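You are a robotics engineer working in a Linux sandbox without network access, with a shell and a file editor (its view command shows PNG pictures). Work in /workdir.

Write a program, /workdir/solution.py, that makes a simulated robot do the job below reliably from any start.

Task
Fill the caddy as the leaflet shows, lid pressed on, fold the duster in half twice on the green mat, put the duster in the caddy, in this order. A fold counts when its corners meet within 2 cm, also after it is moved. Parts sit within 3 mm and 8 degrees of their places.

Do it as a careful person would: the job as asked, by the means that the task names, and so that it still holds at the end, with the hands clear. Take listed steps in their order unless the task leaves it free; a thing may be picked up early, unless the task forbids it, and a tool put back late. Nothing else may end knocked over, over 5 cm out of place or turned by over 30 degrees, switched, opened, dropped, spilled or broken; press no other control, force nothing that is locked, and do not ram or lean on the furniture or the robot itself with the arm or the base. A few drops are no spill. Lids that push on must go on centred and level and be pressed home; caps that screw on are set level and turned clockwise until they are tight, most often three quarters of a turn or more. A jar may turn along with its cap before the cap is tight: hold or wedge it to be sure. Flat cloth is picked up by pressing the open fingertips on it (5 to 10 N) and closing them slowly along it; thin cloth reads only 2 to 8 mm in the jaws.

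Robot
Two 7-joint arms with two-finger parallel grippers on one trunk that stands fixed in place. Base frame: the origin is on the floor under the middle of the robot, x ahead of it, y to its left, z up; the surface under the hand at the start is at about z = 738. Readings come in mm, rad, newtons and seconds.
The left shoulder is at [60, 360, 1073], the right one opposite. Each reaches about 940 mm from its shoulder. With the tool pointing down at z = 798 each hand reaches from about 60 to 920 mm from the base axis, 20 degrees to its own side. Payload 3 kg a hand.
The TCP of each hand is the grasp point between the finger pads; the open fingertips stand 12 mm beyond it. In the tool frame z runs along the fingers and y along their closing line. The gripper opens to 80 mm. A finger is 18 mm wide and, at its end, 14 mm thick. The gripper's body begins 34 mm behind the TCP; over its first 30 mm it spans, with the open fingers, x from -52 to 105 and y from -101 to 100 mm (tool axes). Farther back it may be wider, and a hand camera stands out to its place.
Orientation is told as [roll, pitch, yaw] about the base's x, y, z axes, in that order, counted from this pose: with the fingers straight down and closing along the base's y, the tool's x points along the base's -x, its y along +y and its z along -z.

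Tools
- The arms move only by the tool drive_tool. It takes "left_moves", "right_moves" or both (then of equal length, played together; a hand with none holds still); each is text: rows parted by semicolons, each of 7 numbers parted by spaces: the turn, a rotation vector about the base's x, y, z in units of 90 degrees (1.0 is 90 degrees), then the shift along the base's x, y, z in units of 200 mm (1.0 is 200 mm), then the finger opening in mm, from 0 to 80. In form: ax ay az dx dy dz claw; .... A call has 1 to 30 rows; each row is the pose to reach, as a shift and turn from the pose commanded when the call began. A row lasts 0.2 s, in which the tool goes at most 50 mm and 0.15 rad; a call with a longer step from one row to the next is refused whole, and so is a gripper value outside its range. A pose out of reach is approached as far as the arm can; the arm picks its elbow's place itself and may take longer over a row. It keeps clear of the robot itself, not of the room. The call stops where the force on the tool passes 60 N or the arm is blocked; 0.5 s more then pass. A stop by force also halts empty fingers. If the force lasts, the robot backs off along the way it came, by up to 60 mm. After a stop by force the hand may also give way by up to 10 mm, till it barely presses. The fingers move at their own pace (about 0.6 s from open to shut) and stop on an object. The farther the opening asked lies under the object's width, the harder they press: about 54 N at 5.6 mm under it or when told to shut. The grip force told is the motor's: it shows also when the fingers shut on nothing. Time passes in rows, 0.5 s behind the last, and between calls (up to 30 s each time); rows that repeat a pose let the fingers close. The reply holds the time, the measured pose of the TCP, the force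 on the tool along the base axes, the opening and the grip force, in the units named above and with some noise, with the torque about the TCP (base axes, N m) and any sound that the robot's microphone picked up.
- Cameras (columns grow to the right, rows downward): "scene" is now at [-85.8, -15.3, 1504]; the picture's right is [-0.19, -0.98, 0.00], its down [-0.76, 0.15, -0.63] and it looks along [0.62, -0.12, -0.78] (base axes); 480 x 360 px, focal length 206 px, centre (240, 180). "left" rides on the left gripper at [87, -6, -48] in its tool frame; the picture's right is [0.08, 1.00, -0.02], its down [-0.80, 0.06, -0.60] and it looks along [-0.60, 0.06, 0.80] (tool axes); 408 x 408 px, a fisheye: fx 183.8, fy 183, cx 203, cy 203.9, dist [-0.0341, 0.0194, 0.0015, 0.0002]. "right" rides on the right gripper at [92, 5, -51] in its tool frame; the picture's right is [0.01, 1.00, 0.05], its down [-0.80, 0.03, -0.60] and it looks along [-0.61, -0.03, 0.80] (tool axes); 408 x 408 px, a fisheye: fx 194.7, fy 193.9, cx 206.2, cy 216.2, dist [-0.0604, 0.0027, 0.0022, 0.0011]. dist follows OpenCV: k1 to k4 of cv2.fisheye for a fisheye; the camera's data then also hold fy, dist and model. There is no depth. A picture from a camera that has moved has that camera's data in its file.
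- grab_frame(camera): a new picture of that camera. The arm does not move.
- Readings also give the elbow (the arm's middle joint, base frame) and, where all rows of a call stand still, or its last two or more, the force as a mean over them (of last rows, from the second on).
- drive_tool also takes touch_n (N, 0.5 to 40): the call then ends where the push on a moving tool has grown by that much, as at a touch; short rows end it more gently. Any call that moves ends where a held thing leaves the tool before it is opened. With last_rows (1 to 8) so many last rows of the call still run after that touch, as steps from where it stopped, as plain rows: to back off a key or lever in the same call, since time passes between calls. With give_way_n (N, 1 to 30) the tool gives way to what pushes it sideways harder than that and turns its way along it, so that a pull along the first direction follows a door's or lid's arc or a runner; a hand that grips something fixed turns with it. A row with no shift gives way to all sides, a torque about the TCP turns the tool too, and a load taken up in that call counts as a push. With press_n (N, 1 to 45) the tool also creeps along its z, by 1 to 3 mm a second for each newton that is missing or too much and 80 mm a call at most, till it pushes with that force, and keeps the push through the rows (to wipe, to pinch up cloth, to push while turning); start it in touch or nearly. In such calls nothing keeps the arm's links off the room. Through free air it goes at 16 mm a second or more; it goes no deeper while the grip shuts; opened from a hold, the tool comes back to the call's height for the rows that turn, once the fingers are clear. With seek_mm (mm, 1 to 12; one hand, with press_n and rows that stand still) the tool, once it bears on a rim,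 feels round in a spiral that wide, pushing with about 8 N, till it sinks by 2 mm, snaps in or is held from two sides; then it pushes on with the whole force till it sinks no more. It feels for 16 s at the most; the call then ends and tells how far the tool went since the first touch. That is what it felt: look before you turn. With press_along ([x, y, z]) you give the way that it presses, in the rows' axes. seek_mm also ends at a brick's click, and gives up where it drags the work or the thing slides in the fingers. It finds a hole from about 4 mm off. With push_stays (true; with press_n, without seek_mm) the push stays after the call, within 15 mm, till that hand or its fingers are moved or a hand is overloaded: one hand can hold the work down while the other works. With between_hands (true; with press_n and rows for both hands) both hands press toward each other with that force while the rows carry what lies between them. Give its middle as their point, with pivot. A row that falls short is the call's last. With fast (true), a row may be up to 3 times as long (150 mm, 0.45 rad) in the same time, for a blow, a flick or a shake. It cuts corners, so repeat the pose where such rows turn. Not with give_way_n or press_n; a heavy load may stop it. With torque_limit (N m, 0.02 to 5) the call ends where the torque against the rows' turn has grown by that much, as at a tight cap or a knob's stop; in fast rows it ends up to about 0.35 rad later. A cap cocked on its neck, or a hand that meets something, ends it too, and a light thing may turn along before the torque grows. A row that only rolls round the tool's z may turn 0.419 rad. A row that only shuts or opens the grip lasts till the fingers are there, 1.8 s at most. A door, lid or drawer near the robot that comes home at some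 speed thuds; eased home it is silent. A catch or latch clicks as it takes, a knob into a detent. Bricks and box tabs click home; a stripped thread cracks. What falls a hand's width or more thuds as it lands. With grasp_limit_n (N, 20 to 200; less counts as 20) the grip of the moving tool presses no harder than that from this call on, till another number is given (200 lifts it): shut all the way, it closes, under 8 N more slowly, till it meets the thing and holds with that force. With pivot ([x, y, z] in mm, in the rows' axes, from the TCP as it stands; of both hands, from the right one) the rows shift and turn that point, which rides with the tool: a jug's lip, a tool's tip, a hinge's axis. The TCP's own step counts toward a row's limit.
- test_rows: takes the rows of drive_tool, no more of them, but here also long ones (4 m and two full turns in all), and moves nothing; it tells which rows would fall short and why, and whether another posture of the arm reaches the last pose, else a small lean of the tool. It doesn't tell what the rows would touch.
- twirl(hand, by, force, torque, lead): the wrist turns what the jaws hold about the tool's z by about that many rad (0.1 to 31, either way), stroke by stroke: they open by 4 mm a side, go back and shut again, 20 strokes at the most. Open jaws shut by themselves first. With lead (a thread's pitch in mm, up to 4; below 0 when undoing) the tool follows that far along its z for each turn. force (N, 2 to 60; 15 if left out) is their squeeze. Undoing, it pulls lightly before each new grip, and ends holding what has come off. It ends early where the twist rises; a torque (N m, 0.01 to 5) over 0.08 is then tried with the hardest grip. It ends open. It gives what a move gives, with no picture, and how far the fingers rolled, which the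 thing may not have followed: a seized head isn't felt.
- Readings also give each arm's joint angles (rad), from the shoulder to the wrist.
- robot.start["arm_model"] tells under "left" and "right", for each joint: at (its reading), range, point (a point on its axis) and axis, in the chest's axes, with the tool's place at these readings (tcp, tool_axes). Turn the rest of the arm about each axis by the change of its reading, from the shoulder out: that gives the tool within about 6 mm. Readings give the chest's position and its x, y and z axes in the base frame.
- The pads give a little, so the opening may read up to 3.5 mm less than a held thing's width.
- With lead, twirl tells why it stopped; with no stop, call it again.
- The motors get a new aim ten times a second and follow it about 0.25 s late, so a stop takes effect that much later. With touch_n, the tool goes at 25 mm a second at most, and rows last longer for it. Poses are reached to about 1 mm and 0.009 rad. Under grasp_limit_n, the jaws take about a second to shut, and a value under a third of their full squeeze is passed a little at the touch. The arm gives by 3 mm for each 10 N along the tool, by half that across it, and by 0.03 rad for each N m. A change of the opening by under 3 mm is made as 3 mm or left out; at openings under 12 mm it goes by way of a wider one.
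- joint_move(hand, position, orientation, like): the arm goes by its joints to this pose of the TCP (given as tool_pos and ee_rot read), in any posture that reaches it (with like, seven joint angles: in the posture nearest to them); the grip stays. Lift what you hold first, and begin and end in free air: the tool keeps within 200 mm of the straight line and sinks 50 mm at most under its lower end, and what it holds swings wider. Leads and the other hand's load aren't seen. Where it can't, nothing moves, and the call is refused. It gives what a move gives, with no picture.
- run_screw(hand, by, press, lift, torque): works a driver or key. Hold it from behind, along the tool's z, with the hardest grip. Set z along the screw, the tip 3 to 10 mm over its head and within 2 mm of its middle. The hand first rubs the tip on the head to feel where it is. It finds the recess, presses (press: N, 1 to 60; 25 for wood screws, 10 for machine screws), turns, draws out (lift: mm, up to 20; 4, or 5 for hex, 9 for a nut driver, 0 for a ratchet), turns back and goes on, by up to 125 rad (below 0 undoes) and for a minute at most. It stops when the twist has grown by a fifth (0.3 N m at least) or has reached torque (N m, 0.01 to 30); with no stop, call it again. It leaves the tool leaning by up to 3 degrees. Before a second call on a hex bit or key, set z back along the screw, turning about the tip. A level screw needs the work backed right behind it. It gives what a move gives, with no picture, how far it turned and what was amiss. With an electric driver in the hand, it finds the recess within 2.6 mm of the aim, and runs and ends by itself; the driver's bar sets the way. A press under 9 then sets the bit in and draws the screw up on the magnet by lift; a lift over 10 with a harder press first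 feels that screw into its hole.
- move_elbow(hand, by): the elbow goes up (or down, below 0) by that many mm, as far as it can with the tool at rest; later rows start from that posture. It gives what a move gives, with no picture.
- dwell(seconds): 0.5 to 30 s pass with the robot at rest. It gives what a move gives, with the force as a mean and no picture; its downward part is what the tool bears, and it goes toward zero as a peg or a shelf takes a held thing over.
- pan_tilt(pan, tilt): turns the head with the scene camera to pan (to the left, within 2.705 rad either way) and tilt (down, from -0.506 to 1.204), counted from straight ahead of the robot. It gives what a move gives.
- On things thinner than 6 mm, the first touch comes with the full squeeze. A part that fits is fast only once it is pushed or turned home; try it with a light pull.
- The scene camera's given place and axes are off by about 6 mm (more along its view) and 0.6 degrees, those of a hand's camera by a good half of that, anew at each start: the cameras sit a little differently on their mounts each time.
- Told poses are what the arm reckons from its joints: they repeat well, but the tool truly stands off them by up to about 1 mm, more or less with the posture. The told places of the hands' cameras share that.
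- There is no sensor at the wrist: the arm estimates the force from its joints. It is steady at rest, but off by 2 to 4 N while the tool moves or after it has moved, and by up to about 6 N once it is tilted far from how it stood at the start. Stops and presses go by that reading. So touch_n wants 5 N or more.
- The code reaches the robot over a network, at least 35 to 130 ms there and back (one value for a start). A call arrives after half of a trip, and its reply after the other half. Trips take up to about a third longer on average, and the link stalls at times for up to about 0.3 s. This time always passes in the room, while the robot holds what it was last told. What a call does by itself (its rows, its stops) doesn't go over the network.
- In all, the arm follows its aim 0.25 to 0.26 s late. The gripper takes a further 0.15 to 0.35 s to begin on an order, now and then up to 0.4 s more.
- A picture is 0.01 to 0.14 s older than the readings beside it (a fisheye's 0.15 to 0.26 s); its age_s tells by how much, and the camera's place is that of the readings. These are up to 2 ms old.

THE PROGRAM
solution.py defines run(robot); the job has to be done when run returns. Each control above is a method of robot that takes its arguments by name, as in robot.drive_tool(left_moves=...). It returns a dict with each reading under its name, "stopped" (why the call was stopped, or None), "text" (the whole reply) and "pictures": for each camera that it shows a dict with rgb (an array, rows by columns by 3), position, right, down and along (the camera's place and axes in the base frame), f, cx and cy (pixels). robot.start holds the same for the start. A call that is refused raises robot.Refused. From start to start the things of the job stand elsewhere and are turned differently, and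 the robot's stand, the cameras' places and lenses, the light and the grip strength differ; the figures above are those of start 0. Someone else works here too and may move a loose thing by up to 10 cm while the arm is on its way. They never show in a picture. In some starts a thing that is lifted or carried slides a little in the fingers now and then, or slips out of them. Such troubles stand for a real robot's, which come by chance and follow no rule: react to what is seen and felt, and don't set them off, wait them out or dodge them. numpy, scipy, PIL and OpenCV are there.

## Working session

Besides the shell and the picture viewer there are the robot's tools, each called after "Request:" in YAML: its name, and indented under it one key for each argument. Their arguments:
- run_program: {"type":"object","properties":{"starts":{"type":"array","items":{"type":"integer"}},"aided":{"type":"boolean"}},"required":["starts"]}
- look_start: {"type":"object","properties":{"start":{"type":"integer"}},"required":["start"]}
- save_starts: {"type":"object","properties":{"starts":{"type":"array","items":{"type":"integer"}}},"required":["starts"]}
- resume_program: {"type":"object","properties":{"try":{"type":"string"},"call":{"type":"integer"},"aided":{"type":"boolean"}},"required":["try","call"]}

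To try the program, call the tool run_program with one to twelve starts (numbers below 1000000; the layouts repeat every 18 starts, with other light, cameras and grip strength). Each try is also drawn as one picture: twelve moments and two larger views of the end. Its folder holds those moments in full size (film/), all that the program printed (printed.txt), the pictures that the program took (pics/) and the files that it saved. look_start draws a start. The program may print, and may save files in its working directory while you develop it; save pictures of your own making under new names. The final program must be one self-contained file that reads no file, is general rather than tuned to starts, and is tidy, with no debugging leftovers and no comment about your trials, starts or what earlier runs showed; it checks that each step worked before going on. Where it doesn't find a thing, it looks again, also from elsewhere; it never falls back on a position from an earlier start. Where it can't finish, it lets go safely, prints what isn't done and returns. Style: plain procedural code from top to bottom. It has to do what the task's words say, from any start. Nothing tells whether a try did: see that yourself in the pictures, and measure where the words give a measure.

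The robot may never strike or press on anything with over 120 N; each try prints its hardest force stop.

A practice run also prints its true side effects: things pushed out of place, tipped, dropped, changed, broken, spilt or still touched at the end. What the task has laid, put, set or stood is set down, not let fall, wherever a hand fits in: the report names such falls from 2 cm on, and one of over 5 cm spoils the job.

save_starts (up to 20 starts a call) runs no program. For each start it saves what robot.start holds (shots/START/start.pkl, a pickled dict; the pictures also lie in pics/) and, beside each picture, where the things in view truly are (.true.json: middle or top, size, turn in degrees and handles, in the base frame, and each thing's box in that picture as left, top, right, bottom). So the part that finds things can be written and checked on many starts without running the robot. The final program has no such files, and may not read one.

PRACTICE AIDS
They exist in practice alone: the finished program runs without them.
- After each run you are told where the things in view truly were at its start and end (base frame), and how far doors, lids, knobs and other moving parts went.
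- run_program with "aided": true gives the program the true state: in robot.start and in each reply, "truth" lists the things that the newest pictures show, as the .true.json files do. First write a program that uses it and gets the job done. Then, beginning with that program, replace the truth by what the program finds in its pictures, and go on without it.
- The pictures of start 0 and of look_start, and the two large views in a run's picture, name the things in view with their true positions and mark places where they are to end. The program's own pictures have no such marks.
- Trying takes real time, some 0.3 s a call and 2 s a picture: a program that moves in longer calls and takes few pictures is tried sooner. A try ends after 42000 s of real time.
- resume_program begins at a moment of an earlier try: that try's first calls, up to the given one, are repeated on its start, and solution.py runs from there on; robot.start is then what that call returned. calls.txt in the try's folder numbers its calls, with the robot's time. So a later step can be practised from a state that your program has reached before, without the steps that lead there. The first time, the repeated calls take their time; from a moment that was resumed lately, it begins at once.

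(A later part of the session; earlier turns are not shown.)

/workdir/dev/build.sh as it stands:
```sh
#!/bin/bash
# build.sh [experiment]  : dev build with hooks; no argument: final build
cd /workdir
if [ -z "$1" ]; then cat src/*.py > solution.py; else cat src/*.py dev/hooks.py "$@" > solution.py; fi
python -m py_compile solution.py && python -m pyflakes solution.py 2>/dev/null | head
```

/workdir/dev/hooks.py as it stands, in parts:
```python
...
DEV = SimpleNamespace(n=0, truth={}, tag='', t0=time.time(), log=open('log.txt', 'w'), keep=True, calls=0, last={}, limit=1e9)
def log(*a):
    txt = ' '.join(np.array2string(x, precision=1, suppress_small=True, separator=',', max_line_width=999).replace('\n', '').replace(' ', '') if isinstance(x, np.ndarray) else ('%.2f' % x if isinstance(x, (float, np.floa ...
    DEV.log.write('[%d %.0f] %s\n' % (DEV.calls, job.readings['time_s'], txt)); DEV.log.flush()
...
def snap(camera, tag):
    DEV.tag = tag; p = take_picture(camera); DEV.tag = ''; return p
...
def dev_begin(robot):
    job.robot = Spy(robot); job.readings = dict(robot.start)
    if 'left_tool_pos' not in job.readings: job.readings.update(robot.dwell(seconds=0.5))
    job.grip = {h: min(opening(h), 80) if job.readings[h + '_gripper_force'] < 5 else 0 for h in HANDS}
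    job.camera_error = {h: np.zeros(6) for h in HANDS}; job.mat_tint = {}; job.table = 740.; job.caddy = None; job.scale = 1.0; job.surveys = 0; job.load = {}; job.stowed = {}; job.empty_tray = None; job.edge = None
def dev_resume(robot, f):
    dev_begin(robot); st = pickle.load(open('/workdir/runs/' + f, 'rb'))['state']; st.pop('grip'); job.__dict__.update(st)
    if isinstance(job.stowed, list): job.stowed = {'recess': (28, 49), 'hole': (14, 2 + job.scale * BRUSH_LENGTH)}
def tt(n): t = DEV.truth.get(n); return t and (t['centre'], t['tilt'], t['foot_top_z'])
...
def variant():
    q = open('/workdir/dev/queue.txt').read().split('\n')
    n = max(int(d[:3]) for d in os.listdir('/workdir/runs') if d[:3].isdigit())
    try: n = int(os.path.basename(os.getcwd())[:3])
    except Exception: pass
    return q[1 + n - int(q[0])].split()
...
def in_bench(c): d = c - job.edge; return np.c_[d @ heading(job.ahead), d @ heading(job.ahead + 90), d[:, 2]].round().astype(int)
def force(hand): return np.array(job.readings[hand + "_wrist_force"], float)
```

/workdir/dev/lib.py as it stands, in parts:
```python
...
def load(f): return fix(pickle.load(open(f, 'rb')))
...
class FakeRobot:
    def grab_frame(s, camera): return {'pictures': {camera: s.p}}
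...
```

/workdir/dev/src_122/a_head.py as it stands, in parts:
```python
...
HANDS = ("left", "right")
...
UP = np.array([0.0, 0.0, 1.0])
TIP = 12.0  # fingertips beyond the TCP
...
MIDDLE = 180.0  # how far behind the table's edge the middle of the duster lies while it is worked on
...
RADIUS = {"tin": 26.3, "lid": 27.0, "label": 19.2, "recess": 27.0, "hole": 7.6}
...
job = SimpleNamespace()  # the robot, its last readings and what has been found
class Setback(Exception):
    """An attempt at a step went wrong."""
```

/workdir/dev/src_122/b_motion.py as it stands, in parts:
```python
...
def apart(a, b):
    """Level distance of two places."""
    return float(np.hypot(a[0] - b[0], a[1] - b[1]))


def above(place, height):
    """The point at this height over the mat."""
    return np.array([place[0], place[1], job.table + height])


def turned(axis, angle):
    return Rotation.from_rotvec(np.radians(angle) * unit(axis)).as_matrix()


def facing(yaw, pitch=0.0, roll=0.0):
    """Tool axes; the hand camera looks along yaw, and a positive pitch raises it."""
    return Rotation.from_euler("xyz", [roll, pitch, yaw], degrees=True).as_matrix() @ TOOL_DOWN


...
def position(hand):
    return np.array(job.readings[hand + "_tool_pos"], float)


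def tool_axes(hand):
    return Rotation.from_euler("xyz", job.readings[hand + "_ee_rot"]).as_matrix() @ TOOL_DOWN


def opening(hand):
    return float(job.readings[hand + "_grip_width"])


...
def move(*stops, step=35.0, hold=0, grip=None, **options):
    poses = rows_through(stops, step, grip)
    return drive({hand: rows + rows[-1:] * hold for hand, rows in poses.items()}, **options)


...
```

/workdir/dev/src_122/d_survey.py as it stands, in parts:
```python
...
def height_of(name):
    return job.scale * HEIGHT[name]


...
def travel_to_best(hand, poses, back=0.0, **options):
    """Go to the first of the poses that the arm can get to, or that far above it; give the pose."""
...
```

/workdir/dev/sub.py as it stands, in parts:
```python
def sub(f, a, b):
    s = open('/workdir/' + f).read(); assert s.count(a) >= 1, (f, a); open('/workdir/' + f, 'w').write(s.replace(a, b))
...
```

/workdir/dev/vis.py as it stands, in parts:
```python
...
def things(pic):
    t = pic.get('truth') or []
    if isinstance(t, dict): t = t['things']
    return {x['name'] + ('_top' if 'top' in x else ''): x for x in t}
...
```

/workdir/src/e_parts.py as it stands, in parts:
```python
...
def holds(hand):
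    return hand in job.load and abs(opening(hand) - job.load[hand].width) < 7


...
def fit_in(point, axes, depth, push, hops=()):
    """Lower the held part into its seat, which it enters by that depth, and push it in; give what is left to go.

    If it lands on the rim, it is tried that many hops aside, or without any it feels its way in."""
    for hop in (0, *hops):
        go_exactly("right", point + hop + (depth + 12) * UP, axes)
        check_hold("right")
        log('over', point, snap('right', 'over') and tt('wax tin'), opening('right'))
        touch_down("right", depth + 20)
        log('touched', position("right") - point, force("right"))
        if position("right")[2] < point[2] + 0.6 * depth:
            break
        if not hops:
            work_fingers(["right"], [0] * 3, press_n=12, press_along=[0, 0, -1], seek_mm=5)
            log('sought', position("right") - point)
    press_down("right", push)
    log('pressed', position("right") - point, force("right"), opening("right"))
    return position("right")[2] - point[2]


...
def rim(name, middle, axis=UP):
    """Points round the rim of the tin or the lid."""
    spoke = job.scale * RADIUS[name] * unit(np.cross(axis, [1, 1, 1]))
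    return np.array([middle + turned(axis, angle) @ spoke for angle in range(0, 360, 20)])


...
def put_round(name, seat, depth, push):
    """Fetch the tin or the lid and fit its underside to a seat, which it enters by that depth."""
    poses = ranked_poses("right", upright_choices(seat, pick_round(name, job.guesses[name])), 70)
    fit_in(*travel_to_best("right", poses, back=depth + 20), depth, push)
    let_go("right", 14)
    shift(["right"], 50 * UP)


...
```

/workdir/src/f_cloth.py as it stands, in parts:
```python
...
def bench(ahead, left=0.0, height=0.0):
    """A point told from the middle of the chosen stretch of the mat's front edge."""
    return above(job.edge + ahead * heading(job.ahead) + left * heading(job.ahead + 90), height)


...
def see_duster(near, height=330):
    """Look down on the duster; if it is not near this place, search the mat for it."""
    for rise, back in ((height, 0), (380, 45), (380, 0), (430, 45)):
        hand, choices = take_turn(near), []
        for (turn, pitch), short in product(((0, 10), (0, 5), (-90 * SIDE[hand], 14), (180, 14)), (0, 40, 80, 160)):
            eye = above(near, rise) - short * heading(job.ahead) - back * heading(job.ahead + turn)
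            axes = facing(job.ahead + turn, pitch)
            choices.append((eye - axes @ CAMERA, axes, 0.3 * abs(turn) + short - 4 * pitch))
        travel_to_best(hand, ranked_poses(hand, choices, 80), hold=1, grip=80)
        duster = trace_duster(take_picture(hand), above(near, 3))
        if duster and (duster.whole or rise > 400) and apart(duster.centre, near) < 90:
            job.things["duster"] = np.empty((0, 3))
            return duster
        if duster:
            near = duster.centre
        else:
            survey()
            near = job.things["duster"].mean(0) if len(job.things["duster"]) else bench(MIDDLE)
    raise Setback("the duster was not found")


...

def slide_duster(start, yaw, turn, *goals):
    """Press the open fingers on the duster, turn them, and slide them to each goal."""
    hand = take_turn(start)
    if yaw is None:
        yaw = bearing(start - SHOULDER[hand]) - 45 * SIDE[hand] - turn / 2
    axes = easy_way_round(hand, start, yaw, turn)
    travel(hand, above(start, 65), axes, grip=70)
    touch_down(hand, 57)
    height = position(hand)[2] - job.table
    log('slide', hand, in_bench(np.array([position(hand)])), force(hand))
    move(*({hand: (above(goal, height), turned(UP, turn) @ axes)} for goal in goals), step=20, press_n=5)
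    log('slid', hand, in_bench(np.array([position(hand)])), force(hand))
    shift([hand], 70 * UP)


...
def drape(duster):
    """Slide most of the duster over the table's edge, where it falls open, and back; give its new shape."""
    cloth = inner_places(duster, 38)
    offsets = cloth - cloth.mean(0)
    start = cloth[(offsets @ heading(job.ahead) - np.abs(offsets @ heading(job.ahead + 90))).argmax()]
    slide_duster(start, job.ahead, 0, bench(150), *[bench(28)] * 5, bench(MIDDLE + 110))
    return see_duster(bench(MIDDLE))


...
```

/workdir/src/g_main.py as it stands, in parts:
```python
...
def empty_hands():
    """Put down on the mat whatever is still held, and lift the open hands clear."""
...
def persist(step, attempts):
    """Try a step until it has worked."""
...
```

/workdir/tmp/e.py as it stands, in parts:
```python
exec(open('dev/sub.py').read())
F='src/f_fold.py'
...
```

Request:
run_program:
  starts: [2011,2014]
  aided: true

```text
start 2011: the program ran to its end; ended at 1308 s after 660 calls; force stops 0; side effects: none; picture: runs/123_start2011/film.png
truly, at the start (base frame, mm): wax tin middle [543.0, -93.0, 765.0], turned -13.0 degrees; wax brush middle [731.0, 134.0, 754.0], turned 161.0 degrees; tin lid middle [926.0, 189.0, 751.0], turned -145.0 degrees; duster middle [568.0, 167.0, 764.0], its own corners [[636.0, 223.0, 746.0], [651.0, 135.0, 749.0], [543.0, 186.0, 793.0], [555.0, 267.0, 746.0]], 21% lying open; green mat top [733.0, -182.0, 745.0], turned -100.0 degrees; caddy top [588.0, -450.0, 751.0], turned -93.0 degrees; caddy middle [553.0, -448.0, 760.0], turned -93.0 degrees
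truly, at the end (base frame, mm): wax tin middle [449.0, -403.0, 776.0], turned -8.0 degrees; wax brush middle [448.0, -500.0, 807.0], turned 27.0 degrees; tin lid middle [449.0, -403.0, 794.0], turned -151.0 degrees; duster middle [626.0, 87.0, 749.0], its own corners [[706.0, 142.0, 748.0], [705.0, 143.0, 749.0], [706.0, 144.0, 751.0], [703.0, 141.0, 746.0]], 25% lying open; green mat top [733.0, -182.0, 745.0], turned -100.0 degrees; caddy top [588.0, -449.0, 751.0], turned -91.0 degrees; waxing caddy leaflet middle [935.0, -249.0, 883.0], turned -97.0 degrees

start 2014: the program ran to its end; ended at 866 s after 501 calls; force stops 0; side effects: none; picture: runs/123_start2014/film.png
truly, at the start (base frame, mm): wax tin middle [648.0, -63.0, 757.0], turned 142.0 degrees; wax brush middle [678.0, 169.0, 746.0], turned 164.0 degrees; tin lid middle [698.0, 20.0, 742.0], turned 146.0 degrees; duster middle [543.0, 117.0, 754.0], its own corners [[642.0, 167.0, 738.0], [638.0, 95.0, 751.0], [471.0, 103.0, 737.0], [520.0, 213.0, 737.0]], 24% lying open; green mat top [698.0, -147.0, 736.0], turned -97.0 degrees; caddy top [574.0, -455.0, 742.0], turned -106.0 degrees; caddy middle [538.0, -444.0, 752.0], turned -106.0 degrees; ladder rung middle [495.0, -675.0, 835.0], turned -85.0 degrees; ladder rung middle [439.0, -681.0, 835.0], turned -85.0 degrees; waxing caddy leaflet middle [910.0, -160.0, 861.0], turned -97.0 degrees; ladder rung middle [383.0, -686.0, 835.0], turned -85.0 degrees
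truly, at the end (base frame, mm): wax tin middle [445.0, -367.0, 769.0], turned 131.0 degrees; wax brush middle [415.0, -468.0, 803.0], turned 39.0 degrees; tin lid middle [445.0, -367.0, 789.0], turned 145.0 degrees; duster middle [572.0, -464.0, 747.0], its own corners [[541.0, -382.0, 753.0], [543.0, -378.0, 752.0], [537.0, -378.0, 752.0], [538.0, -376.0, 746.0]], 26% lying open; green mat top [698.0, -147.0, 736.0], turned -97.0 degrees; caddy top [576.0, -456.0, 742.0], turned -107.0 degrees; caddy middle [540.0, -445.0, 752.0], turned -107.0 degrees; ladder rung middle [495.0, -675.0, 835.0], turned -85.0 degrees; ladder rung middle [439.0, -681.0, 835.0], turned -85.0 degrees; ladder rung middle [383.0, -686.0, 835.0], turned -85.0 degrees; rung stand middle [439.0, -681.0, 750.0], turned 5.0 degrees
```

```bash
cd /workdir && python dev/summ.py 123; head -12 runs/123_start2014/log.txt | cut -c1-200; grep -E "slid|draped|drawn|CRASH|SETBACK|line up" runs/123_start2011/log.txt | cut -c1-110 | head -70
```

```text
2011: FILLED@212/306s .26 .47 .52 .54 .51 .51 p(44 3) drawn .33 .33 FELL FELL .34 .63 .68 .69 .95 t sk11(13) sk1(0) t sk3(0) sk6(10) p(44 2.3 2.3) ONCE@606:[5,6] strip[6,6] sc(35 2.7 2.7)=[3,5] CRASH
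2014: FILLED@198/272s .57 .75 .95 sk12(10) sk1(3) t t sk1(4) sk6(2) p(44 2.5 2.2) ONCE@374:[3,9] strip[2,10] sc(35 2.8 2.5)=[2,10] TWICE@436:6/4 READY@474:6/5 sc(42 4.2)=6 l(4.2) way135,0,0,0 c1.02 STOWED@499:10/6 DONE
[41 54] calib 11 [-4.7,1.4,1.] [-0.1,-0.3,0.1] 4.66
[64 78] tin seen False False
[80 98] over [441.5,-368.4,783.6] ([442.0, -368.0, 790.0], 0, [769.0, 812.0]) 54.00
[81 100] touched [-0.1,1.2,0.3] [-0.9,0.2,0.2]
[82 102] pressed [0.2,0.5,0.2] [-0.4,1.4,0.9] 53.80
[90 109] tin seen [-0.4,0.,54.2] [-0.3,-0.4,0.]
[107 126] wound right [0.8,-0.6,-0.8,2.4,-0.5,1.3,0.2]
[109 129] unwound right [0.1,-0.,0.,2.,-0.,1.2,0.1]
[126 158] over [441.6,-367.4,796.8] ([442.0, -368.0, 769.0], 0, [748.0, 790.0]) 56.30
[127 160] touched [1.6,0.1,1.5] [-2.1,-0.2,2.6]
[128 160] SOUND press_down<fit_in<put_round {'heard': 'snap'}
[128 162] pressed [0.8,0.3,0.5] [-0.8,0.,0.] 56.30
[237 335] line up -180 42
[240 348] slide right [[124,86,18]] [0.4,-0.9,2.2]
[241 354] slid right [[180,0,18]] [0.4,-1.1,5.]
[249 370] slide right [[207,-3,19]] [1.4,-0.2,4.]
[250 377] slid right [[290,0,18]] [-0.6,0.3,4.8]
[255 381] draped 0.27 [183.,190.,34.] | [[149,-10,14],[169,73,0],[278,8,31],[279,-83,0]] 0.26 [87,97,130,150,1
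[255 381] line up 90 11
[258 398] slide left [[252,4,17]] [-1.,1.1,2.6]
[259 401] slid left [[180,0,17]] [0.2,-0.2,5.4]
[267 422] slide left [[222,19,14]] [-0.6,0.8,1.3]
[268 428] slid left [[290,1,13]] [-1.4,1.1,7.4]
[273 437] draped 0.49 [359.,188.,33.] | [[148,-95,7],[-29,12,-45],[81,-131,0],[337,-12,0]] 0.47 [213,283,186,2
[273 437] line up -180 82
[276 449] slide right [[144,-21,15]] [0.7,0.8,1.6]
[277 455] slid right [[180,0,14]] [-0.8,0.,6.1]
[285 472] slide left [[332,-19,14]] [0.7,0.2,1.3]
[287 480] slid left [[290,0,13]] [-1.4,1.,5.8]
[292 488] draped 0.54 [359.,208.,41.] | [[58,108,0],[321,14,1],[141,88,1],[-38,-111,-20]] 0.52 [280,268,195,24
[292 488] line up 90 91
[295 498] slide right [[129,3,14]] [1.,0.6,0.8]
[296 501] slid right [[181,0,14]] [-0.9,-2.3,6.1]
[304 514] slide right [[220,-1,14]] [0.9,1.7,1.7]
[305 520] slid right [[289,0,14]] [-1.5,0.3,4.6]
[314 535] draped 0.57 [292.,286.,38.] | [[128,-67,0],[240,190,1],[157,13,2],[361,-174,16]] 0.54 [280,278,195,2
[314 535] line up -180 98
[317 546] slide left [[245,-1,13]] [-0.9,0.2,1.7]
[318 552] slid left [[180,0,13]] [0.9,0.2,5.1]
[326 574] slide right [[232,-5,15]] [-0.2,-0.4,2.]
[327 581] slid right [[289,-1,14]] [1.1,0.2,6.1]
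[332 586] draped 0.54 [294.,276.,36.] | [[308,88,0],[228,-181,1],[313,-3,2],[44,95,15]] 0.51 [280,287,197,265,
[332 586] line up 90 96
[335 596] slide right [[214,-7,14]] [0.,0.8,0.2]
[336 599] slid right [[181,1,14]] [-0.5,0.1,6.4]
[344 618] slide left [[307,-1,13]] [0.5,0.4,1.6]
[346 626] slid left [[290,1,13]] [-1.4,1.9,5.4]
[351 635] draped 0.54 [366.,202.,34.] | [[55,106,0],[334,15,1],[171,107,0],[-23,-80,-26]] 0.51 [293,271,187,20
[364 662] drawn out 0.30 | [[230,44,30],[97,-4,0],[289,33,0],[77,-20,0]] 0.27 [145,218,196,168,67,25]
[364 662] line up -180 48
[367 670] slide right [[206,-44,16]] [0.6,-0.1,1.5]
[368 675] slid right [[180,0,16]] [-0.2,-0.7,4.6]
[376 693] slide left [[262,-3,13]] [-0.5,0.1,2.8]
[378 700] slid left [[290,1,12]] [-0.8,1.7,4.9]
[383 709] draped 0.35 [196.,232.,19.] | [[141,-138,10],[316,-28,0],[64,-83,0],[312,-17,2]] 0.33 [206,257,258,2
[383 709] line up 90 72
[386 717] slide right [[177,-17,16]] [-0.7,-0.7,2.4]
[387 720] slid right [[180,0,16]] [0.,-1.2,5.5]
[395 738] slide right [[217,0,16]] [1.7,-0.2,3.3]
[396 744] slid right [[289,-1,16]] [-0.7,0.4,7.2]
[401 748] draped 0.35 [239.,189.,25.] | [[372,-33,6],[240,131,0],[318,-115,0],[229,128,1]] 0.33 [210,258,258,2
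[401 748] line up -180 76
[404 764] slide left [[248,-6,16]] [0.7,1.,2.4]
[405 770] slid left [[180,-1,15]] [0.9,-0.8,4.8]
[420 807] slide right [[220,-2,16]] [0.,-0.7,1.9]
[421 813] slid right [[289,0,16]] [-0.9,0.9,3.5]
[426 818] draped 0.36 [234.,192.,22.] | [[122,21,0],[258,-134,0],[165,100,0],[271,-132,1]] 0.34 [205,255,251,2
[426 818] line up 90 47
[429 833] slide left [[247,2,15]] [0.,-0.7,2.9]
[430 836] slid left [[180,0,15]] [0.1,0.1,3.8]
[438 859] slide left [[275,28,13]] [1.1,0.6,1.7]
[440 867] slid left [[290,0,12]] [-1.6,0.,5.5]
[449 880] draped 0.68 [327.,263.,29.] | [[119,-206,5],[300,3,0],[14,5,0],[-6,-32,-101]] 0.63 [276,110,286,239,
[449 880] line up -160 156
[452 892] slide right [[108,-49,14]] [1.5,-1.6,1.2]
[453 897] slid right [[181,0,14]] [0.2,-0.6,5.4]
[461 914] slide left [[282,2,13]] [0.,0.4,2.2]
[463 921] slid left [[290,0,13]] [-1.9,-0.1,7.2]
[468 930] draped 0.73 [308.,218.,9.] | [[-8,47,5],[27,-110,0],[268,15,0],[265,127,0]] 0.68 [160,112,271,284,27
[468 930] line up 72 161
[471 941] slide right [[162,-9,14]] [0.7,0.4,1.4]
[472 943] slid right [[179,-1,13]] [0.3,-0.9,4.1]
```

```bash
cd /workdir && cat > dev/x_probe.py <<'E'
def run(robot):
    dev_begin(robot)
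    print({k: v for k, v in robot.start.items() if k in ('stopped', 'text')})
    for h in HANDS:
        p = job.robot.grab_frame(camera=h)
        print(h, position(h), opening(h), np.degrees(job.readings[h + '_ee_rot']).round())
    job.robot.grab_frame(camera='scene')
    print(tt('wax tin'))
E
dev/build.sh dev/x_probe.py
```

```text
(no output)
```

Request:
resume_program:
  try: "122_start2014"
  call: 84
  aided: true

```text
start 2014: the program ran to its end; ended at 117 s after 3 calls; force stops 0; side effects: wx tin is still touched; picture: runs/124_start2014/film.png
truly, at the start (base frame, mm): wax tin middle [648.0, -63.0, 757.0], turned 142.0 degrees; wax brush middle [678.0, 169.0, 746.0], turned 164.0 degrees; tin lid middle [698.0, 20.0, 742.0], turned 146.0 degrees; duster middle [543.0, 117.0, 754.0], its own corners [[642.0, 167.0, 738.0], [638.0, 95.0, 751.0], [471.0, 103.0, 737.0], [520.0, 213.0, 737.0]], 24% lying open; green mat top [698.0, -147.0, 736.0], turned -97.0 degrees; caddy top [574.0, -455.0, 742.0], turned -106.0 degrees; caddy middle [538.0, -444.0, 752.0], turned -106.0 degrees; ladder rung middle [495.0, -675.0, 835.0], turned -85.0 degrees; ladder rung middle [439.0, -681.0, 835.0], turned -85.0 degrees; waxing caddy leaflet middle [910.0, -160.0, 861.0], turned -97.0 degrees; ladder rung middle [383.0, -686.0, 835.0], turned -85.0 degrees
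truly, at the end (base frame, mm): wax tin middle [466.0, -369.0, 780.0], turned 138.0 degrees; wax brush middle [678.0, 169.0, 746.0], turned 164.0 degrees; tin lid middle [698.0, 20.0, 742.0], turned 146.0 degrees; duster middle [543.0, 117.0, 754.0], its own corners [[642.0, 167.0, 738.0], [638.0, 95.0, 751.0], [471.0, 103.0, 737.0], [520.0, 213.0, 737.0]], 24% lying open; green mat top [698.0, -147.0, 736.0], turned -97.0 degrees; caddy top [585.0, -458.0, 742.0], turned -108.0 degrees; caddy middle [549.0, -447.0, 752.0], turned -108.0 degrees; ladder rung middle [495.0, -675.0, 835.0], turned -85.0 degrees; ladder rung middle [439.0, -681.0, 835.0], turned -85.0 degrees; rung stand middle [439.0, -681.0, 750.0], turned 5.0 degrees
{'stopped': "stopped in row 3 (right hand): the force on the tool changed by as much as was asked; the commanded pose now lies on the row's line, as far along as the tool got", 'text': "time_s: 116.7\nleft_tool_pos: [470.2, 519.8, 1106.4]\nleft_ee_rot: [0.0, -0.005, -0.002]\nleft_wrist_force: [-0.5, -0.2, 0.3]\nleft_ft_torque: [-0.01, 0.03, -0.01]\nleft_grip_width: 80.1\nleft_gripper_force: 0.0\nleft_joint angles: [-0.14, -0.363, -0.211, 2.354, -0.082, 1.14, -0.305]\nleft_elbow: [21.1, 371.9, 1397.0]\nright_tool_pos: [442.6, -368.1, 803.9]\nright_ee_rot: [0.002, 0.0, -0.012]\nright_wrist_force: [-0.8, -0.1, 1.0]\nright_ft_torque: [0.1, -0.09, -0.02]\nright_grip_width: 51.0\nright_gripper_force: 41.5\nright_joint angles: [0.7, 0.227, -0.597, 2.737, 0.545, 0.25, -0.401]\nright_elbow: [195.1, -307.0, 1366.0]\nright joints allow a turn about the tool's z of: [2.967, -4.538]\nchest position: [-0.0, -0.0, 1073.0]\nchest axes: [[1.0, 0.0, 0.0], [0.0, 1.0, 0.0], [0.0, 0.0, 1.0]]\nhead pan, tilt: [-0.183, 0.895]\nstopped in row 3 (right hand): the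 force on the tool changed by as much as was asked; the commanded pose now lies on the row's line, as far along as the tool got"}
left [ 470.2  519.8 1106.4] 80.1 [ 0. -0. -0.]
right [ 442.6 -368.1  803.9] 51.0 [ 0.  0. -1.]
([466.0, -369.0, 780.0], 27, [743.0, 816.0])
```

Request:
resume_program:
  try: "122_start2014"
  call: 81
  aided: true

```text
start 2014: the program ran to its end; ended at 114 s after 3 calls; force stops 0; side effects: wx tin is still touched; picture: runs/125_start2014/film.png
truly, at the start (base frame, mm): wax tin middle [648.0, -63.0, 757.0], turned 142.0 degrees; wax brush middle [678.0, 169.0, 746.0], turned 164.0 degrees; tin lid middle [698.0, 20.0, 742.0], turned 146.0 degrees; duster middle [543.0, 117.0, 754.0], its own corners [[642.0, 167.0, 738.0], [638.0, 95.0, 751.0], [471.0, 103.0, 737.0], [520.0, 213.0, 737.0]], 24% lying open; green mat top [698.0, -147.0, 736.0], turned -97.0 degrees; caddy top [574.0, -455.0, 742.0], turned -106.0 degrees; caddy middle [538.0, -444.0, 752.0], turned -106.0 degrees; ladder rung middle [495.0, -675.0, 835.0], turned -85.0 degrees; ladder rung middle [439.0, -681.0, 835.0], turned -85.0 degrees; waxing caddy leaflet middle [910.0, -160.0, 861.0], turned -97.0 degrees; ladder rung middle [383.0, -686.0, 835.0], turned -85.0 degrees
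truly, at the end (base frame, mm): wax tin middle [460.0, -368.0, 786.0], turned 141.0 degrees; wax brush middle [678.0, 169.0, 746.0], turned 164.0 degrees; tin lid middle [698.0, 20.0, 742.0], turned 146.0 degrees; duster middle [543.0, 117.0, 754.0], its own corners [[642.0, 167.0, 738.0], [638.0, 95.0, 751.0], [471.0, 103.0, 737.0], [520.0, 213.0, 737.0]], 24% lying open; green mat top [698.0, -147.0, 736.0], turned -97.0 degrees; caddy top [575.0, -455.0, 742.0], turned -106.0 degrees; caddy middle [538.0, -444.0, 752.0], turned -106.0 degrees; ladder rung middle [495.0, -675.0, 835.0], turned -85.0 degrees; ladder rung middle [439.0, -681.0, 835.0], turned -85.0 degrees; rung stand middle [439.0, -681.0, 750.0], turned 5.0 degrees; ladder rung middle [383.0, -686.0, 835.0], turned -85.0 degrees
{'stopped': None, 'text': "time_s: 113.1\nleft_tool_pos: [470.2, 519.5, 1106.5]\nleft_ee_rot: [0.0, -0.005, -0.002]\nleft_wrist_force: [-1.3, -0.3, 0.3]\nleft_ft_torque: [0.04, -0.27, -0.07]\nleft_grip_width: 80.1\nleft_gripper_force: 0.0\nleft_joint angles: [-0.14, -0.363, -0.211, 2.354, -0.082, 1.14, -0.305]\nleft_elbow: [21.1, 371.9, 1397.0]\nright_tool_pos: [441.3, -368.2, 814.1]\nright_ee_rot: [0.002, -0.002, -0.014]\nright_wrist_force: [-1.8, 0.9, 2.7]\nright_ft_torque: [0.05, -0.11, -0.01]\nright_grip_width: 51.2\nright_gripper_force: 42.6\nright_joint angles: [0.757, 0.185, -0.672, 2.754, 0.457, 0.267, -0.337]\nright_elbow: [183.1, -314.0, 1372.0]\nright joints allow a turn about the tool's z of: [2.967, -3.665]\nchest position: [-0.1, -0.1, 1073.0]\nchest axes: [[1.0, -0.0001, 0.0001], [0.0001, 1.0, 0.0], [-0.0001, 0.0, 1.0]]\nhead pan, tilt: [-0.183, 0.895]"}
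left [ 470.2  519.5 1106.5] 80.1 [ 0. -0. -0.]
right [ 441.3 -368.2  814.1] 51.2 [ 0. -0. -1.]
([460.0, -368.0, 786.0], 10, [758.0, 814.0])
```

Request:
resume_program:
  try: "122_start2014"
  call: 79
  aided: true

```text
start 2014: the program ran to its end; ended at 109 s after 3 calls; force stops 0; side effects: wx tin is still touched; picture: runs/126_start2014/film.png
truly, at the start (base frame, mm): wax tin middle [648.0, -63.0, 757.0], turned 142.0 degrees; wax brush middle [678.0, 169.0, 746.0], turned 164.0 degrees; tin lid middle [698.0, 20.0, 742.0], turned 146.0 degrees; duster middle [543.0, 117.0, 754.0], its own corners [[642.0, 167.0, 738.0], [638.0, 95.0, 751.0], [471.0, 103.0, 737.0], [520.0, 213.0, 737.0]], 24% lying open; green mat top [698.0, -147.0, 736.0], turned -97.0 degrees; caddy top [574.0, -455.0, 742.0], turned -106.0 degrees; caddy middle [538.0, -444.0, 752.0], turned -106.0 degrees; ladder rung middle [495.0, -675.0, 835.0], turned -85.0 degrees; ladder rung middle [439.0, -681.0, 835.0], turned -85.0 degrees; waxing caddy leaflet middle [910.0, -160.0, 861.0], turned -97.0 degrees; ladder rung middle [383.0, -686.0, 835.0], turned -85.0 degrees
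truly, at the end (base frame, mm): wax tin middle [648.0, -64.0, 757.0], turned 142.0 degrees; wax brush middle [678.0, 169.0, 746.0], turned 164.0 degrees; tin lid middle [698.0, 20.0, 742.0], turned 146.0 degrees; duster middle [543.0, 117.0, 754.0], its own corners [[642.0, 167.0, 738.0], [638.0, 95.0, 751.0], [471.0, 103.0, 737.0], [520.0, 213.0, 737.0]], 24% lying open; green mat top [698.0, -147.0, 736.0], turned -97.0 degrees; caddy top [574.0, -455.0, 742.0], turned -106.0 degrees; waxing caddy leaflet middle [910.0, -160.0, 861.0], turned -97.0 degrees; caddy middle [538.0, -444.0, 752.0], turned -106.0 degrees
{'stopped': None, 'text': "time_s: 108.5\nleft_tool_pos: [470.3, 519.7, 1106.3]\nleft_ee_rot: [0.0, -0.004, -0.002]\nleft_wrist_force: [-0.8, -0.4, 0.5]\nleft_mean force: [-0.8, -0.31, 0.48]\nleft_ft_torque: [-0.09, -0.17, -0.06]\nleft_grip_width: 80.1\nleft_gripper_force: 0.0\nleft_joint angles: [-0.14, -0.363, -0.211, 2.354, -0.08, 1.14, -0.305]\nleft_elbow: [21.0, 371.8, 1397.0]\nright_tool_pos: [647.8, -63.6, 772.7]\nright_ee_rot: [-0.002, -0.002, 0.21]\nright_wrist_force: [-0.7, -0.9, 0.5]\nright_mean force: [-0.62, -0.84, 0.57]\nright_ft_torque: [0.22, -0.24, -0.07]\nright_grip_width: 53.8\nright_gripper_force: 44.0\nright_joint angles: [0.834, 0.824, -0.396, 1.731, 0.464, 0.679, -0.023]\nright_elbow: [274.0, -171.0, 1231.9]\nright joints allow a turn about the tool's z of: [2.269, -4.363]\nchest position: [-0.0, -0.0, 1073.0]\nchest axes: [[1.0, 0.0, 0.0], [0.0, 1.0, 0.0], [0.0, 0.0, 1.0]]\nhead pan, tilt: [-0.183, 0.895]"}
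left [ 470.3  519.7 1106.3] 80.1 [ 0. -0. -0.]
right [647.8 -63.6 772.7] 53.8 [-0. -0. 12.]
([648.0, -64.0, 757.0], 0, [736.0, 778.0])
```

```bash
cd /workdir && cat > dev/x_probe2.py <<'E'
import glob
def run(robot):
    dev_resume(robot, sorted(glob.glob('/workdir/runs/123_start2011/snap*see_duster.pkl'))[2][14:])
    hand = min(HANDS, key=lambda h: position(h)[2]); job.grip[hand] = 70
    print(robot.start['stopped'])
    def tell(): print(hand, in_bench(np.array([position(hand)])), force(hand), opening(hand)); snap(hand, 'p')
    tell()
    height = position(hand)[2] - job.table; axes = tool_axes(hand)
    for goals in ((bench(150),), (bench(80),), (bench(28),) * 5, (bench(100),), (bench(290),)):
        move(*({hand: (above(goal, position(hand)[2] - job.table), axes)} for goal in goals), step=20, press_n=5)
        tell()
E
dev/build.sh dev/x_probe2.py
```

```text
(no output)
```

Request:
resume_program:
  try: "122_start2011"
  call: 242
  aided: true

```text
start 2011: the program ran to its end; ended at 365 s after 11 calls; force stops 0; side effects: duster on the floor; picture: runs/127_start2011/film.png
truly, at the start (base frame, mm): wax tin middle [543.0, -93.0, 765.0], turned -13.0 degrees; wax brush middle [731.0, 134.0, 754.0], turned 161.0 degrees; tin lid middle [926.0, 189.0, 751.0], turned -145.0 degrees; duster middle [568.0, 167.0, 764.0], its own corners [[636.0, 223.0, 746.0], [651.0, 135.0, 749.0], [543.0, 186.0, 793.0], [555.0, 267.0, 746.0]], 21% lying open; green mat top [733.0, -182.0, 745.0], turned -100.0 degrees; caddy top [588.0, -450.0, 751.0], turned -93.0 degrees; caddy middle [553.0, -448.0, 760.0], turned -93.0 degrees
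truly, at the end (base frame, mm): wax tin middle [453.0, -398.0, 776.0], turned -15.0 degrees; wax brush middle [448.0, -496.0, 807.0], turned 27.0 degrees; tin lid middle [453.0, -398.0, 794.0], turned -151.0 degrees; duster middle [401.0, 171.0, 10.0], its own corners [[488.0, 71.0, 6.0], [501.0, 279.0, 7.0], [279.0, 159.0, 36.0], [396.0, 47.0, 4.0]], 45% lying open; green mat top [733.0, -182.0, 745.0], turned -100.0 degrees; caddy top [590.0, -450.0, 751.0], turned -93.0 degrees; waxing caddy leaflet middle [935.0, -249.0, 883.0], turned -97.0 degrees
stopped in row 18 (right hand): the force on the tool changed by as much as was asked; the commanded pose now lies on the row's line, as far along as the tool got
right [[215  -3  19]] [0.2 0.4 1.9] 69.9
right [[150  -1  18]] [ 2.1 -0.1  5.2] 69.9
right [[80  0 18]] [ 2.2 -0.3  4.6] 69.9
right [[27  0 18]] [ 0.8 -0.2  4.6] 69.9
right [[99 -1 14]] [-0.7 -0.2  0.7] 69.9
right [[290  -1  12]] [-2.1 -0.9  4.2] 69.5
```

```bash
cd /workdir && python - <<'E'
import cv2, numpy as np, glob
fs=sorted(glob.glob('runs/127_start2011/pics/*right.png'))[-6:]
ims=[cv2.resize(cv2.imread(f),(480,480)) for f in fs]
cv2.imwrite('tmp/v.png',np.vstack([np.hstack(ims[:3]),np.hstack(ims[3:])]))
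E
```

```text
(no output)
```

View /workdir/tmp/v.png

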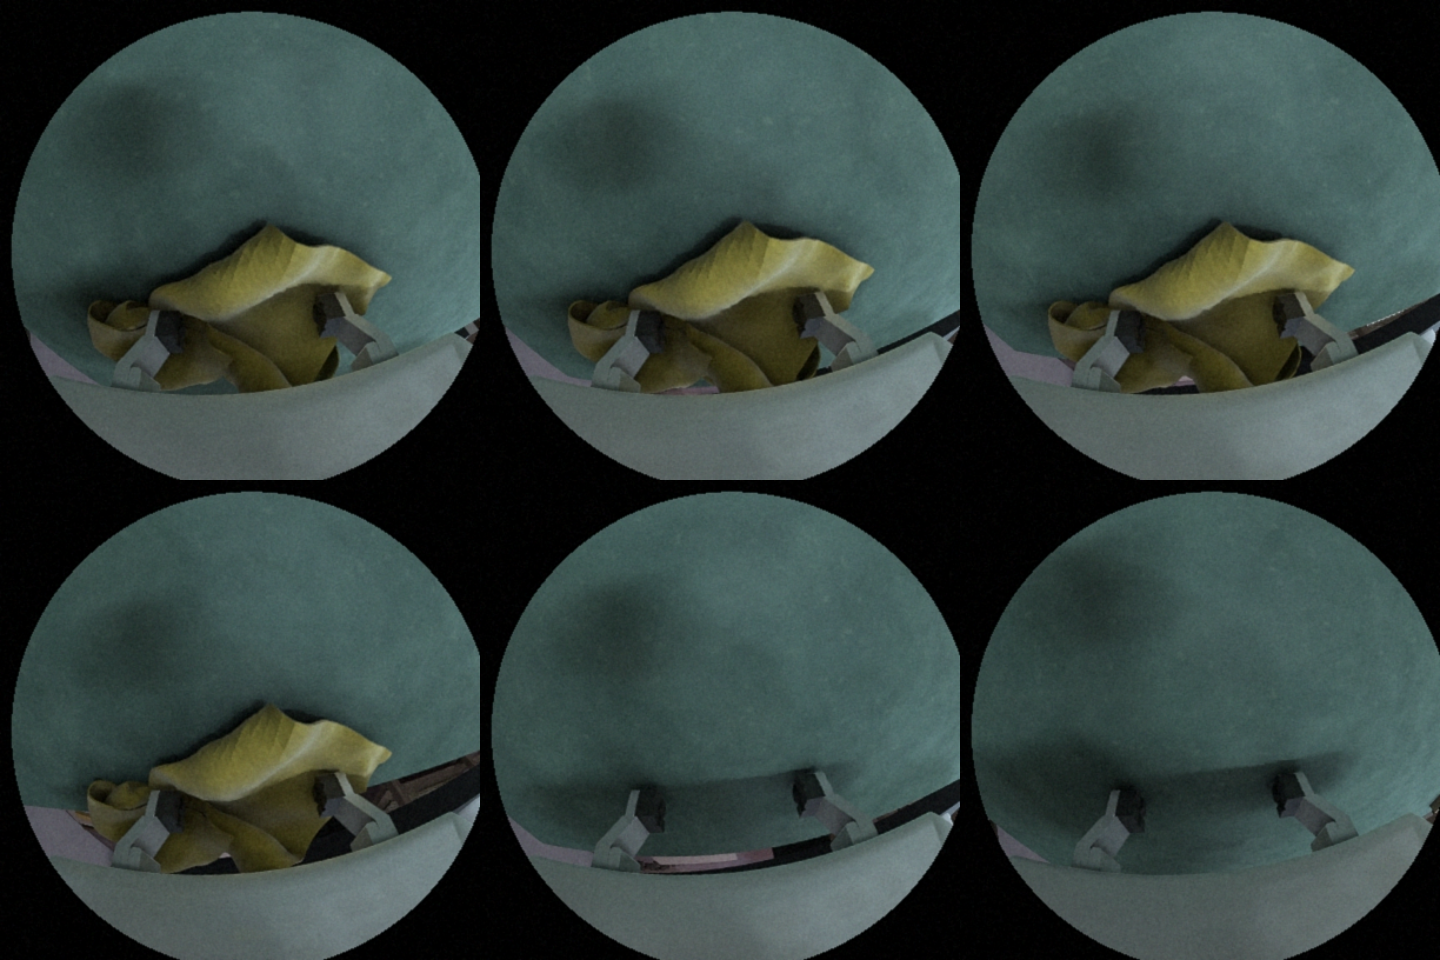

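```bash
cd /workdir && cat > dev/x_probe2.py <<'E'
import glob
def run(robot):
    dev_resume(robot, sorted(glob.glob('/workdir/runs/123_start2011/snap*see_duster.pkl'))[2][14:])
    v = variant(); push, step = float(v[0]), float(v[1])
    hand = min(HANDS, key=lambda h: position(h)[2]); job.grip[hand] = 70
    def tell(): print(v, in_bench(np.array([position(hand)]))[0, :2], round(position(hand)[2] - job.table, 1), force(hand)); snap(hand, 'p')
    height = position(hand)[2] - job.table; axes = tool_axes(hand)
    for goals in ((bench(150), *(bench(28),) * 5), (bench(60),), (bench(100),), (bench(290),)):
        move(*({hand: (above(goal, position(hand)[2] - job.table), axes)} for goal in goals), step=step, press_n=push)
        tell()
E
printf '128\n10 20\n18 20\n10 8\n' > dev/queue.txt; dev/build.sh dev/x_probe2.py
```

```text
(no output)
```

Request:
resume_program:
  try: "122_start2011"
  call: 242

```text
start 2011: the program ran to its end; ended at 365 s after 8 calls; force stops 0; side effects: duster is still touched; picture: runs/128_start2011/film.png
truly, at the start (base frame, mm): wax tin middle [543.0, -93.0, 765.0], turned -13.0 degrees; wax brush middle [731.0, 134.0, 754.0], turned 161.0 degrees; tin lid middle [926.0, 189.0, 751.0], turned -145.0 degrees; duster middle [568.0, 167.0, 764.0], its own corners [[636.0, 223.0, 746.0], [651.0, 135.0, 749.0], [543.0, 186.0, 793.0], [555.0, 267.0, 746.0]], 21% lying open; green mat top [733.0, -182.0, 745.0], turned -100.0 degrees; caddy top [588.0, -450.0, 751.0], turned -93.0 degrees; caddy middle [553.0, -448.0, 760.0], turned -93.0 degrees
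truly, at the end (base frame, mm): wax tin middle [453.0, -398.0, 776.0], turned -15.0 degrees; tin lid middle [453.0, -398.0, 794.0], turned -151.0 degrees; duster middle [663.0, 108.0, 753.0], its own corners [[559.0, 119.0, 757.0], [600.0, 193.0, 746.0], [684.0, 85.0, 773.0], [654.0, 5.0, 746.0]], 27% lying open; green mat top [733.0, -182.0, 745.0], turned -100.0 degrees; waxing caddy leaflet middle [935.0, -249.0, 883.0], turned -97.0 degrees
['10', '20'] [28  0] 16.8 [3.4 0.4 9.8]
['10', '20'] [58  0] 15.5 [-1.8  0.8  9. ]
['10', '20'] [100   0] 15.7 [-0.9 -0.1 12. ]
['10', '20'] [291   0] 15.5 [-1.9 -0.1  9.2]
```

Request:
resume_program:
  try: "122_start2011"
  call: 242

```text
start 2011: the program ran to its end; ended at 365 s after 8 calls; force stops 0; side effects: duster is still touched; picture: runs/129_start2011/film.png
truly, at the start (base frame, mm): wax tin middle [543.0, -93.0, 765.0], turned -13.0 degrees; wax brush middle [731.0, 134.0, 754.0], turned 161.0 degrees; tin lid middle [926.0, 189.0, 751.0], turned -145.0 degrees; duster middle [568.0, 167.0, 764.0], its own corners [[636.0, 223.0, 746.0], [651.0, 135.0, 749.0], [543.0, 186.0, 793.0], [555.0, 267.0, 746.0]], 21% lying open; green mat top [733.0, -182.0, 745.0], turned -100.0 degrees; caddy top [588.0, -450.0, 751.0], turned -93.0 degrees; caddy middle [553.0, -448.0, 760.0], turned -93.0 degrees
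truly, at the end (base frame, mm): wax tin middle [453.0, -398.0, 776.0], turned -15.0 degrees; tin lid middle [453.0, -398.0, 794.0], turned -151.0 degrees; duster middle [669.0, 104.0, 754.0], its own corners [[561.0, 99.0, 769.0], [606.0, 183.0, 746.0], [688.0, 82.0, 773.0], [663.0, 0.0, 746.0]], 25% lying open; green mat top [733.0, -182.0, 745.0], turned -100.0 degrees; waxing caddy leaflet middle [935.0, -249.0, 883.0], turned -97.0 degrees
['18', '20'] [31  2] 15.7 [ 4.4 -2.  19.1]
['18', '20'] [55  2] 16.2 [-4.5  0.4 20.6]
['18', '20'] [101  -1] 15.9 [-2.   0.4 20.1]
['18', '20'] [291   0] 15.8 [-2.7  1.  17.8]
```

```bash
cd /workdir && python - <<'E'
exec(open('dev/sub.py').read())
sub('src/f_cloth.py','''def slide_duster(start, yaw, turn, *goals):
    """Press the open fingers on the duster, turn them, and slide them to each goal."""
''','''def slide_duster(start, yaw, turn, *goals, firmly=False):
    """Press the open fingers on the duster, turn them, and slide them to each goal.

    Pressed firmly, they stay on it even if the layers under them slide apart."""
''')
sub('src/f_cloth.py','''    move(*({hand: (above(goal, height), turned(UP, turn) @ axes)} for goal in goals), step=20, press_n=5)''',
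'''    push = float(np.clip(5 + 3 * (height - TIP), 9, 18)) if firmly else 5
    move(*({hand: (above(goal, height), turned(UP, turn) @ axes)} for goal in goals), step=20, press_n=push)''')
sub('src/f_cloth.py','bench(MIDDLE + 110))\n    return see','bench(MIDDLE + 110), firmly=True)\n    return see')
sub('src/f_cloth.py','if len(job.things["duster"]) else','if len(job.things["duster"]) > 200 else')
sub('src/e_parts.py','''    fit_in(*travel_to_best("right", poses, back=depth + 20), depth, push)
''','''    width = opening("right")
    point, axes = travel_to_best("right", poses, back=depth + 20)
    if abs(opening("right") - width) > 1.5:
        raise Setback(f"the {name} has slipped in the fingers")
    fit_in(point, axes, depth, push)
''')
sub('src/e_parts.py','''        log('over', point, snap('right', 'over') and tt('wax tin'), opening('right'))\n''','')
sub('src/e_parts.py','''    if abs(opening("right") - width) > 1.5:''','''    log('width', name, width, opening("right"))
    if abs(opening("right") - width) > 1.5:''')
E
cat > dev/x_probe3.py <<'E'
import glob
def run(robot):
    try:
        dev_resume(robot, sorted(glob.glob('/workdir/runs/123_start2014/snap*filled.pkl'))[0][14:]); DEV.limit = job.readings['time_s'] + 300; DEV.short = 1; DEV.keep = False
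        job.stowed = {}; job.grip['right'] = 14
        empty_hands()
        persist(seat_tin, 4); log('DONE')
    except Exception as e:
        log('CRASH', traceback.format_exc()[-600:])
E
dev/build.sh dev/x_probe3.py
```

```text
(no output)
```

```bash
cd /workdir && grep -n "firmly" src/*.py && grep -n "slipped in the fingers" src/*.py && tail -12 solution.py && ls runs | tail -3
```

```text
src/f_cloth.py:115:def slide_duster(start, yaw, turn, *goals, firmly=False):
src/f_cloth.py:118:    Pressed firmly, they stay on it even if the layers under them slide apart."""
src/f_cloth.py:127:    push = float(np.clip(5 + 3 * (height - TIP), 9, 18)) if firmly else 5
src/f_cloth.py:257:    slide_duster(start, job.ahead, 0, bench(150), *[bench(28)] * 5, bench(MIDDLE + 110), firmly=True)
src/e_parts.py:277:        raise Setback(f"the {name} has slipped in the fingers")
    log(tag, *a, '|', b, DEV.truth['duster']['lies_open'], gaps())
def in_bench(c): d = c - job.edge; return np.c_[d @ heading(job.ahead), d @ heading(job.ahead + 90), d[:, 2]].round().astype(int)
def force(hand): return np.array(job.readings[hand + "_wrist_force"], float)
import glob
def run(robot):
    try:
        dev_resume(robot, sorted(glob.glob('/workdir/runs/123_start2014/snap*filled.pkl'))[0][14:]); DEV.limit = job.readings['time_s'] + 300; DEV.short = 1; DEV.keep = False
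        job.stowed = {}; job.grip['right'] = 14
        empty_hands()
        persist(seat_tin, 4); log('DONE')
    except Exception as e:
        log('CRASH', traceback.format_exc()[-600:])
127_start2011
128_start2011
129_start2011
```

Request:
resume_program:
  try: "122_start2014"
  call: 90
  aided: true

```text
start 2014: the program ran to its end; ended at 227 s after 73 calls; force stops 0; side effects: none; picture: runs/130_start2014/film.png
truly, at the start (base frame, mm): wax tin middle [648.0, -63.0, 757.0], turned 142.0 degrees; wax brush middle [678.0, 169.0, 746.0], turned 164.0 degrees; tin lid middle [698.0, 20.0, 742.0], turned 146.0 degrees; duster middle [543.0, 117.0, 754.0], its own corners [[642.0, 167.0, 738.0], [638.0, 95.0, 751.0], [471.0, 103.0, 737.0], [520.0, 213.0, 737.0]], 24% lying open; green mat top [698.0, -147.0, 736.0], turned -97.0 degrees; caddy top [574.0, -455.0, 742.0], turned -106.0 degrees; caddy middle [538.0, -444.0, 752.0], turned -106.0 degrees; ladder rung middle [495.0, -675.0, 835.0], turned -85.0 degrees; ladder rung middle [439.0, -681.0, 835.0], turned -85.0 degrees; waxing caddy leaflet middle [910.0, -160.0, 861.0], turned -97.0 degrees; ladder rung middle [383.0, -686.0, 835.0], turned -85.0 degrees
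truly, at the end (base frame, mm): wax tin middle [476.0, -360.0, 769.0], turned 116.0 degrees; wax brush middle [678.0, 169.0, 746.0], turned 164.0 degrees; tin lid middle [698.0, 20.0, 742.0], turned 146.0 degrees; duster middle [543.0, 117.0, 754.0], its own corners [[642.0, 167.0, 738.0], [638.0, 95.0, 751.0], [471.0, 103.0, 737.0], [520.0, 213.0, 737.0]], 24% lying open; green mat top [698.0, -147.0, 736.0], turned -97.0 degrees; caddy top [598.0, -461.0, 742.0], turned -112.0 degrees; caddy middle [563.0, -447.0, 752.0], turned -112.0 degrees; ladder rung middle [495.0, -675.0, 835.0], turned -85.0 degrees; waxing caddy leaflet middle [910.0, -160.0, 861.0], turned -97.0 degrees; ladder rung middle [439.0, -681.0, 835.0], turned -85.0 degrees; rung stand middle [439.0, -681.0, 750.0], turned 5.0 degrees; ladder rung middle [383.0, -686.0, 835.0], turned -85.0 degrees
```

```bash
cd /workdir && cut -c1-170 runs/130_start2014/log.txt; cat > dev/x_probe4.py <<'E'
import glob
def run(robot):
    try:
        dev_resume(robot, sorted(glob.glob('/workdir/runs/123_start2014/snap*filled.pkl'))[0][14:]); DEV.limit = job.readings['time_s'] + 300; DEV.short = 1; DEV.keep = False
        job.stowed = {}; job.grip['right'] = 0
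        axes = facing(12); point = above((648, -63.6), 0.85 * height_of('tin'))
        job.load['right'] = SimpleNamespace(width=2 * job.scale * RADIUS['tin'], axes=axes, points=(rim('tin', above(point, 0)) - point) @ axes)
        log(holds('right'), job.load['right'].width, opening('right'))
        empty_hands(); snap('right', 'x'); log(tt('wax tin'))
        persist(seat_tin, 4); log('DONE')
    except Exception as e:
        log('CRASH', traceback.format_exc()[-600:])
E
dev/build.sh dev/x_probe4.py
```

```text
[17 152] wound right [0.8,-0.6,-0.8,2.4,-0.5,1.3,0.3]
[19 155] unwound right [0.1,-0.,0.,2.,0.,1.2,0.1]
[22 162] tin seen False False
[62 215] width tin 53.50 53.50
[64 219] touched [1.5,0.3,0.4] [-1.2,-0.6,1.9]
[65 220] pressed [1.4,0.3,0.4] [-1.3,0.1,1.5] 53.50
[73 227] tin seen [1.6,-0.1,54.2] [-0.4,-0.8,-0.]
[73 227] DONE
```

Request:
resume_program:
  try: "122_start2014"
  call: 81
  aided: true

```text
start 2014: the program ran to its end; ended at 116 s after 3 calls; force stops 0; side effects: wx tin is still touched; picture: runs/131_start2014/film.png
truly, at the start (base frame, mm): wax tin middle [648.0, -63.0, 757.0], turned 142.0 degrees; wax brush middle [678.0, 169.0, 746.0], turned 164.0 degrees; tin lid middle [698.0, 20.0, 742.0], turned 146.0 degrees; duster middle [543.0, 117.0, 754.0], its own corners [[642.0, 167.0, 738.0], [638.0, 95.0, 751.0], [471.0, 103.0, 737.0], [520.0, 213.0, 737.0]], 24% lying open; green mat top [698.0, -147.0, 736.0], turned -97.0 degrees; caddy top [574.0, -455.0, 742.0], turned -106.0 degrees; caddy middle [538.0, -444.0, 752.0], turned -106.0 degrees; ladder rung middle [495.0, -675.0, 835.0], turned -85.0 degrees; ladder rung middle [439.0, -681.0, 835.0], turned -85.0 degrees; waxing caddy leaflet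 middle [910.0, -160.0, 861.0], turned -97.0 degrees; ladder rung middle [383.0, -686.0, 835.0], turned -85.0 degrees
truly, at the end (base frame, mm): wax tin middle [442.0, -368.0, 828.0], turned 130.0 degrees; wax brush middle [678.0, 169.0, 746.0], turned 164.0 degrees; tin lid middle [698.0, 20.0, 742.0], turned 146.0 degrees; duster middle [543.0, 117.0, 754.0], its own corners [[642.0, 167.0, 738.0], [638.0, 95.0, 751.0], [471.0, 103.0, 737.0], [520.0, 213.0, 737.0]], 24% lying open; green mat top [698.0, -147.0, 736.0], turned -97.0 degrees; caddy top [574.0, -455.0, 742.0], turned -106.0 degrees; caddy middle [538.0, -444.0, 752.0], turned -106.0 degrees; ladder rung middle [495.0, -675.0, 835.0], turned -85.0 degrees; ladder rung middle [439.0, -681.0, 835.0], turned -85.0 degrees; ladder rung middle [383.0, -686.0, 835.0], turned -85.0 degrees; rung stand middle [439.0, -681.0, 750.0], turned 5.0 degrees
```

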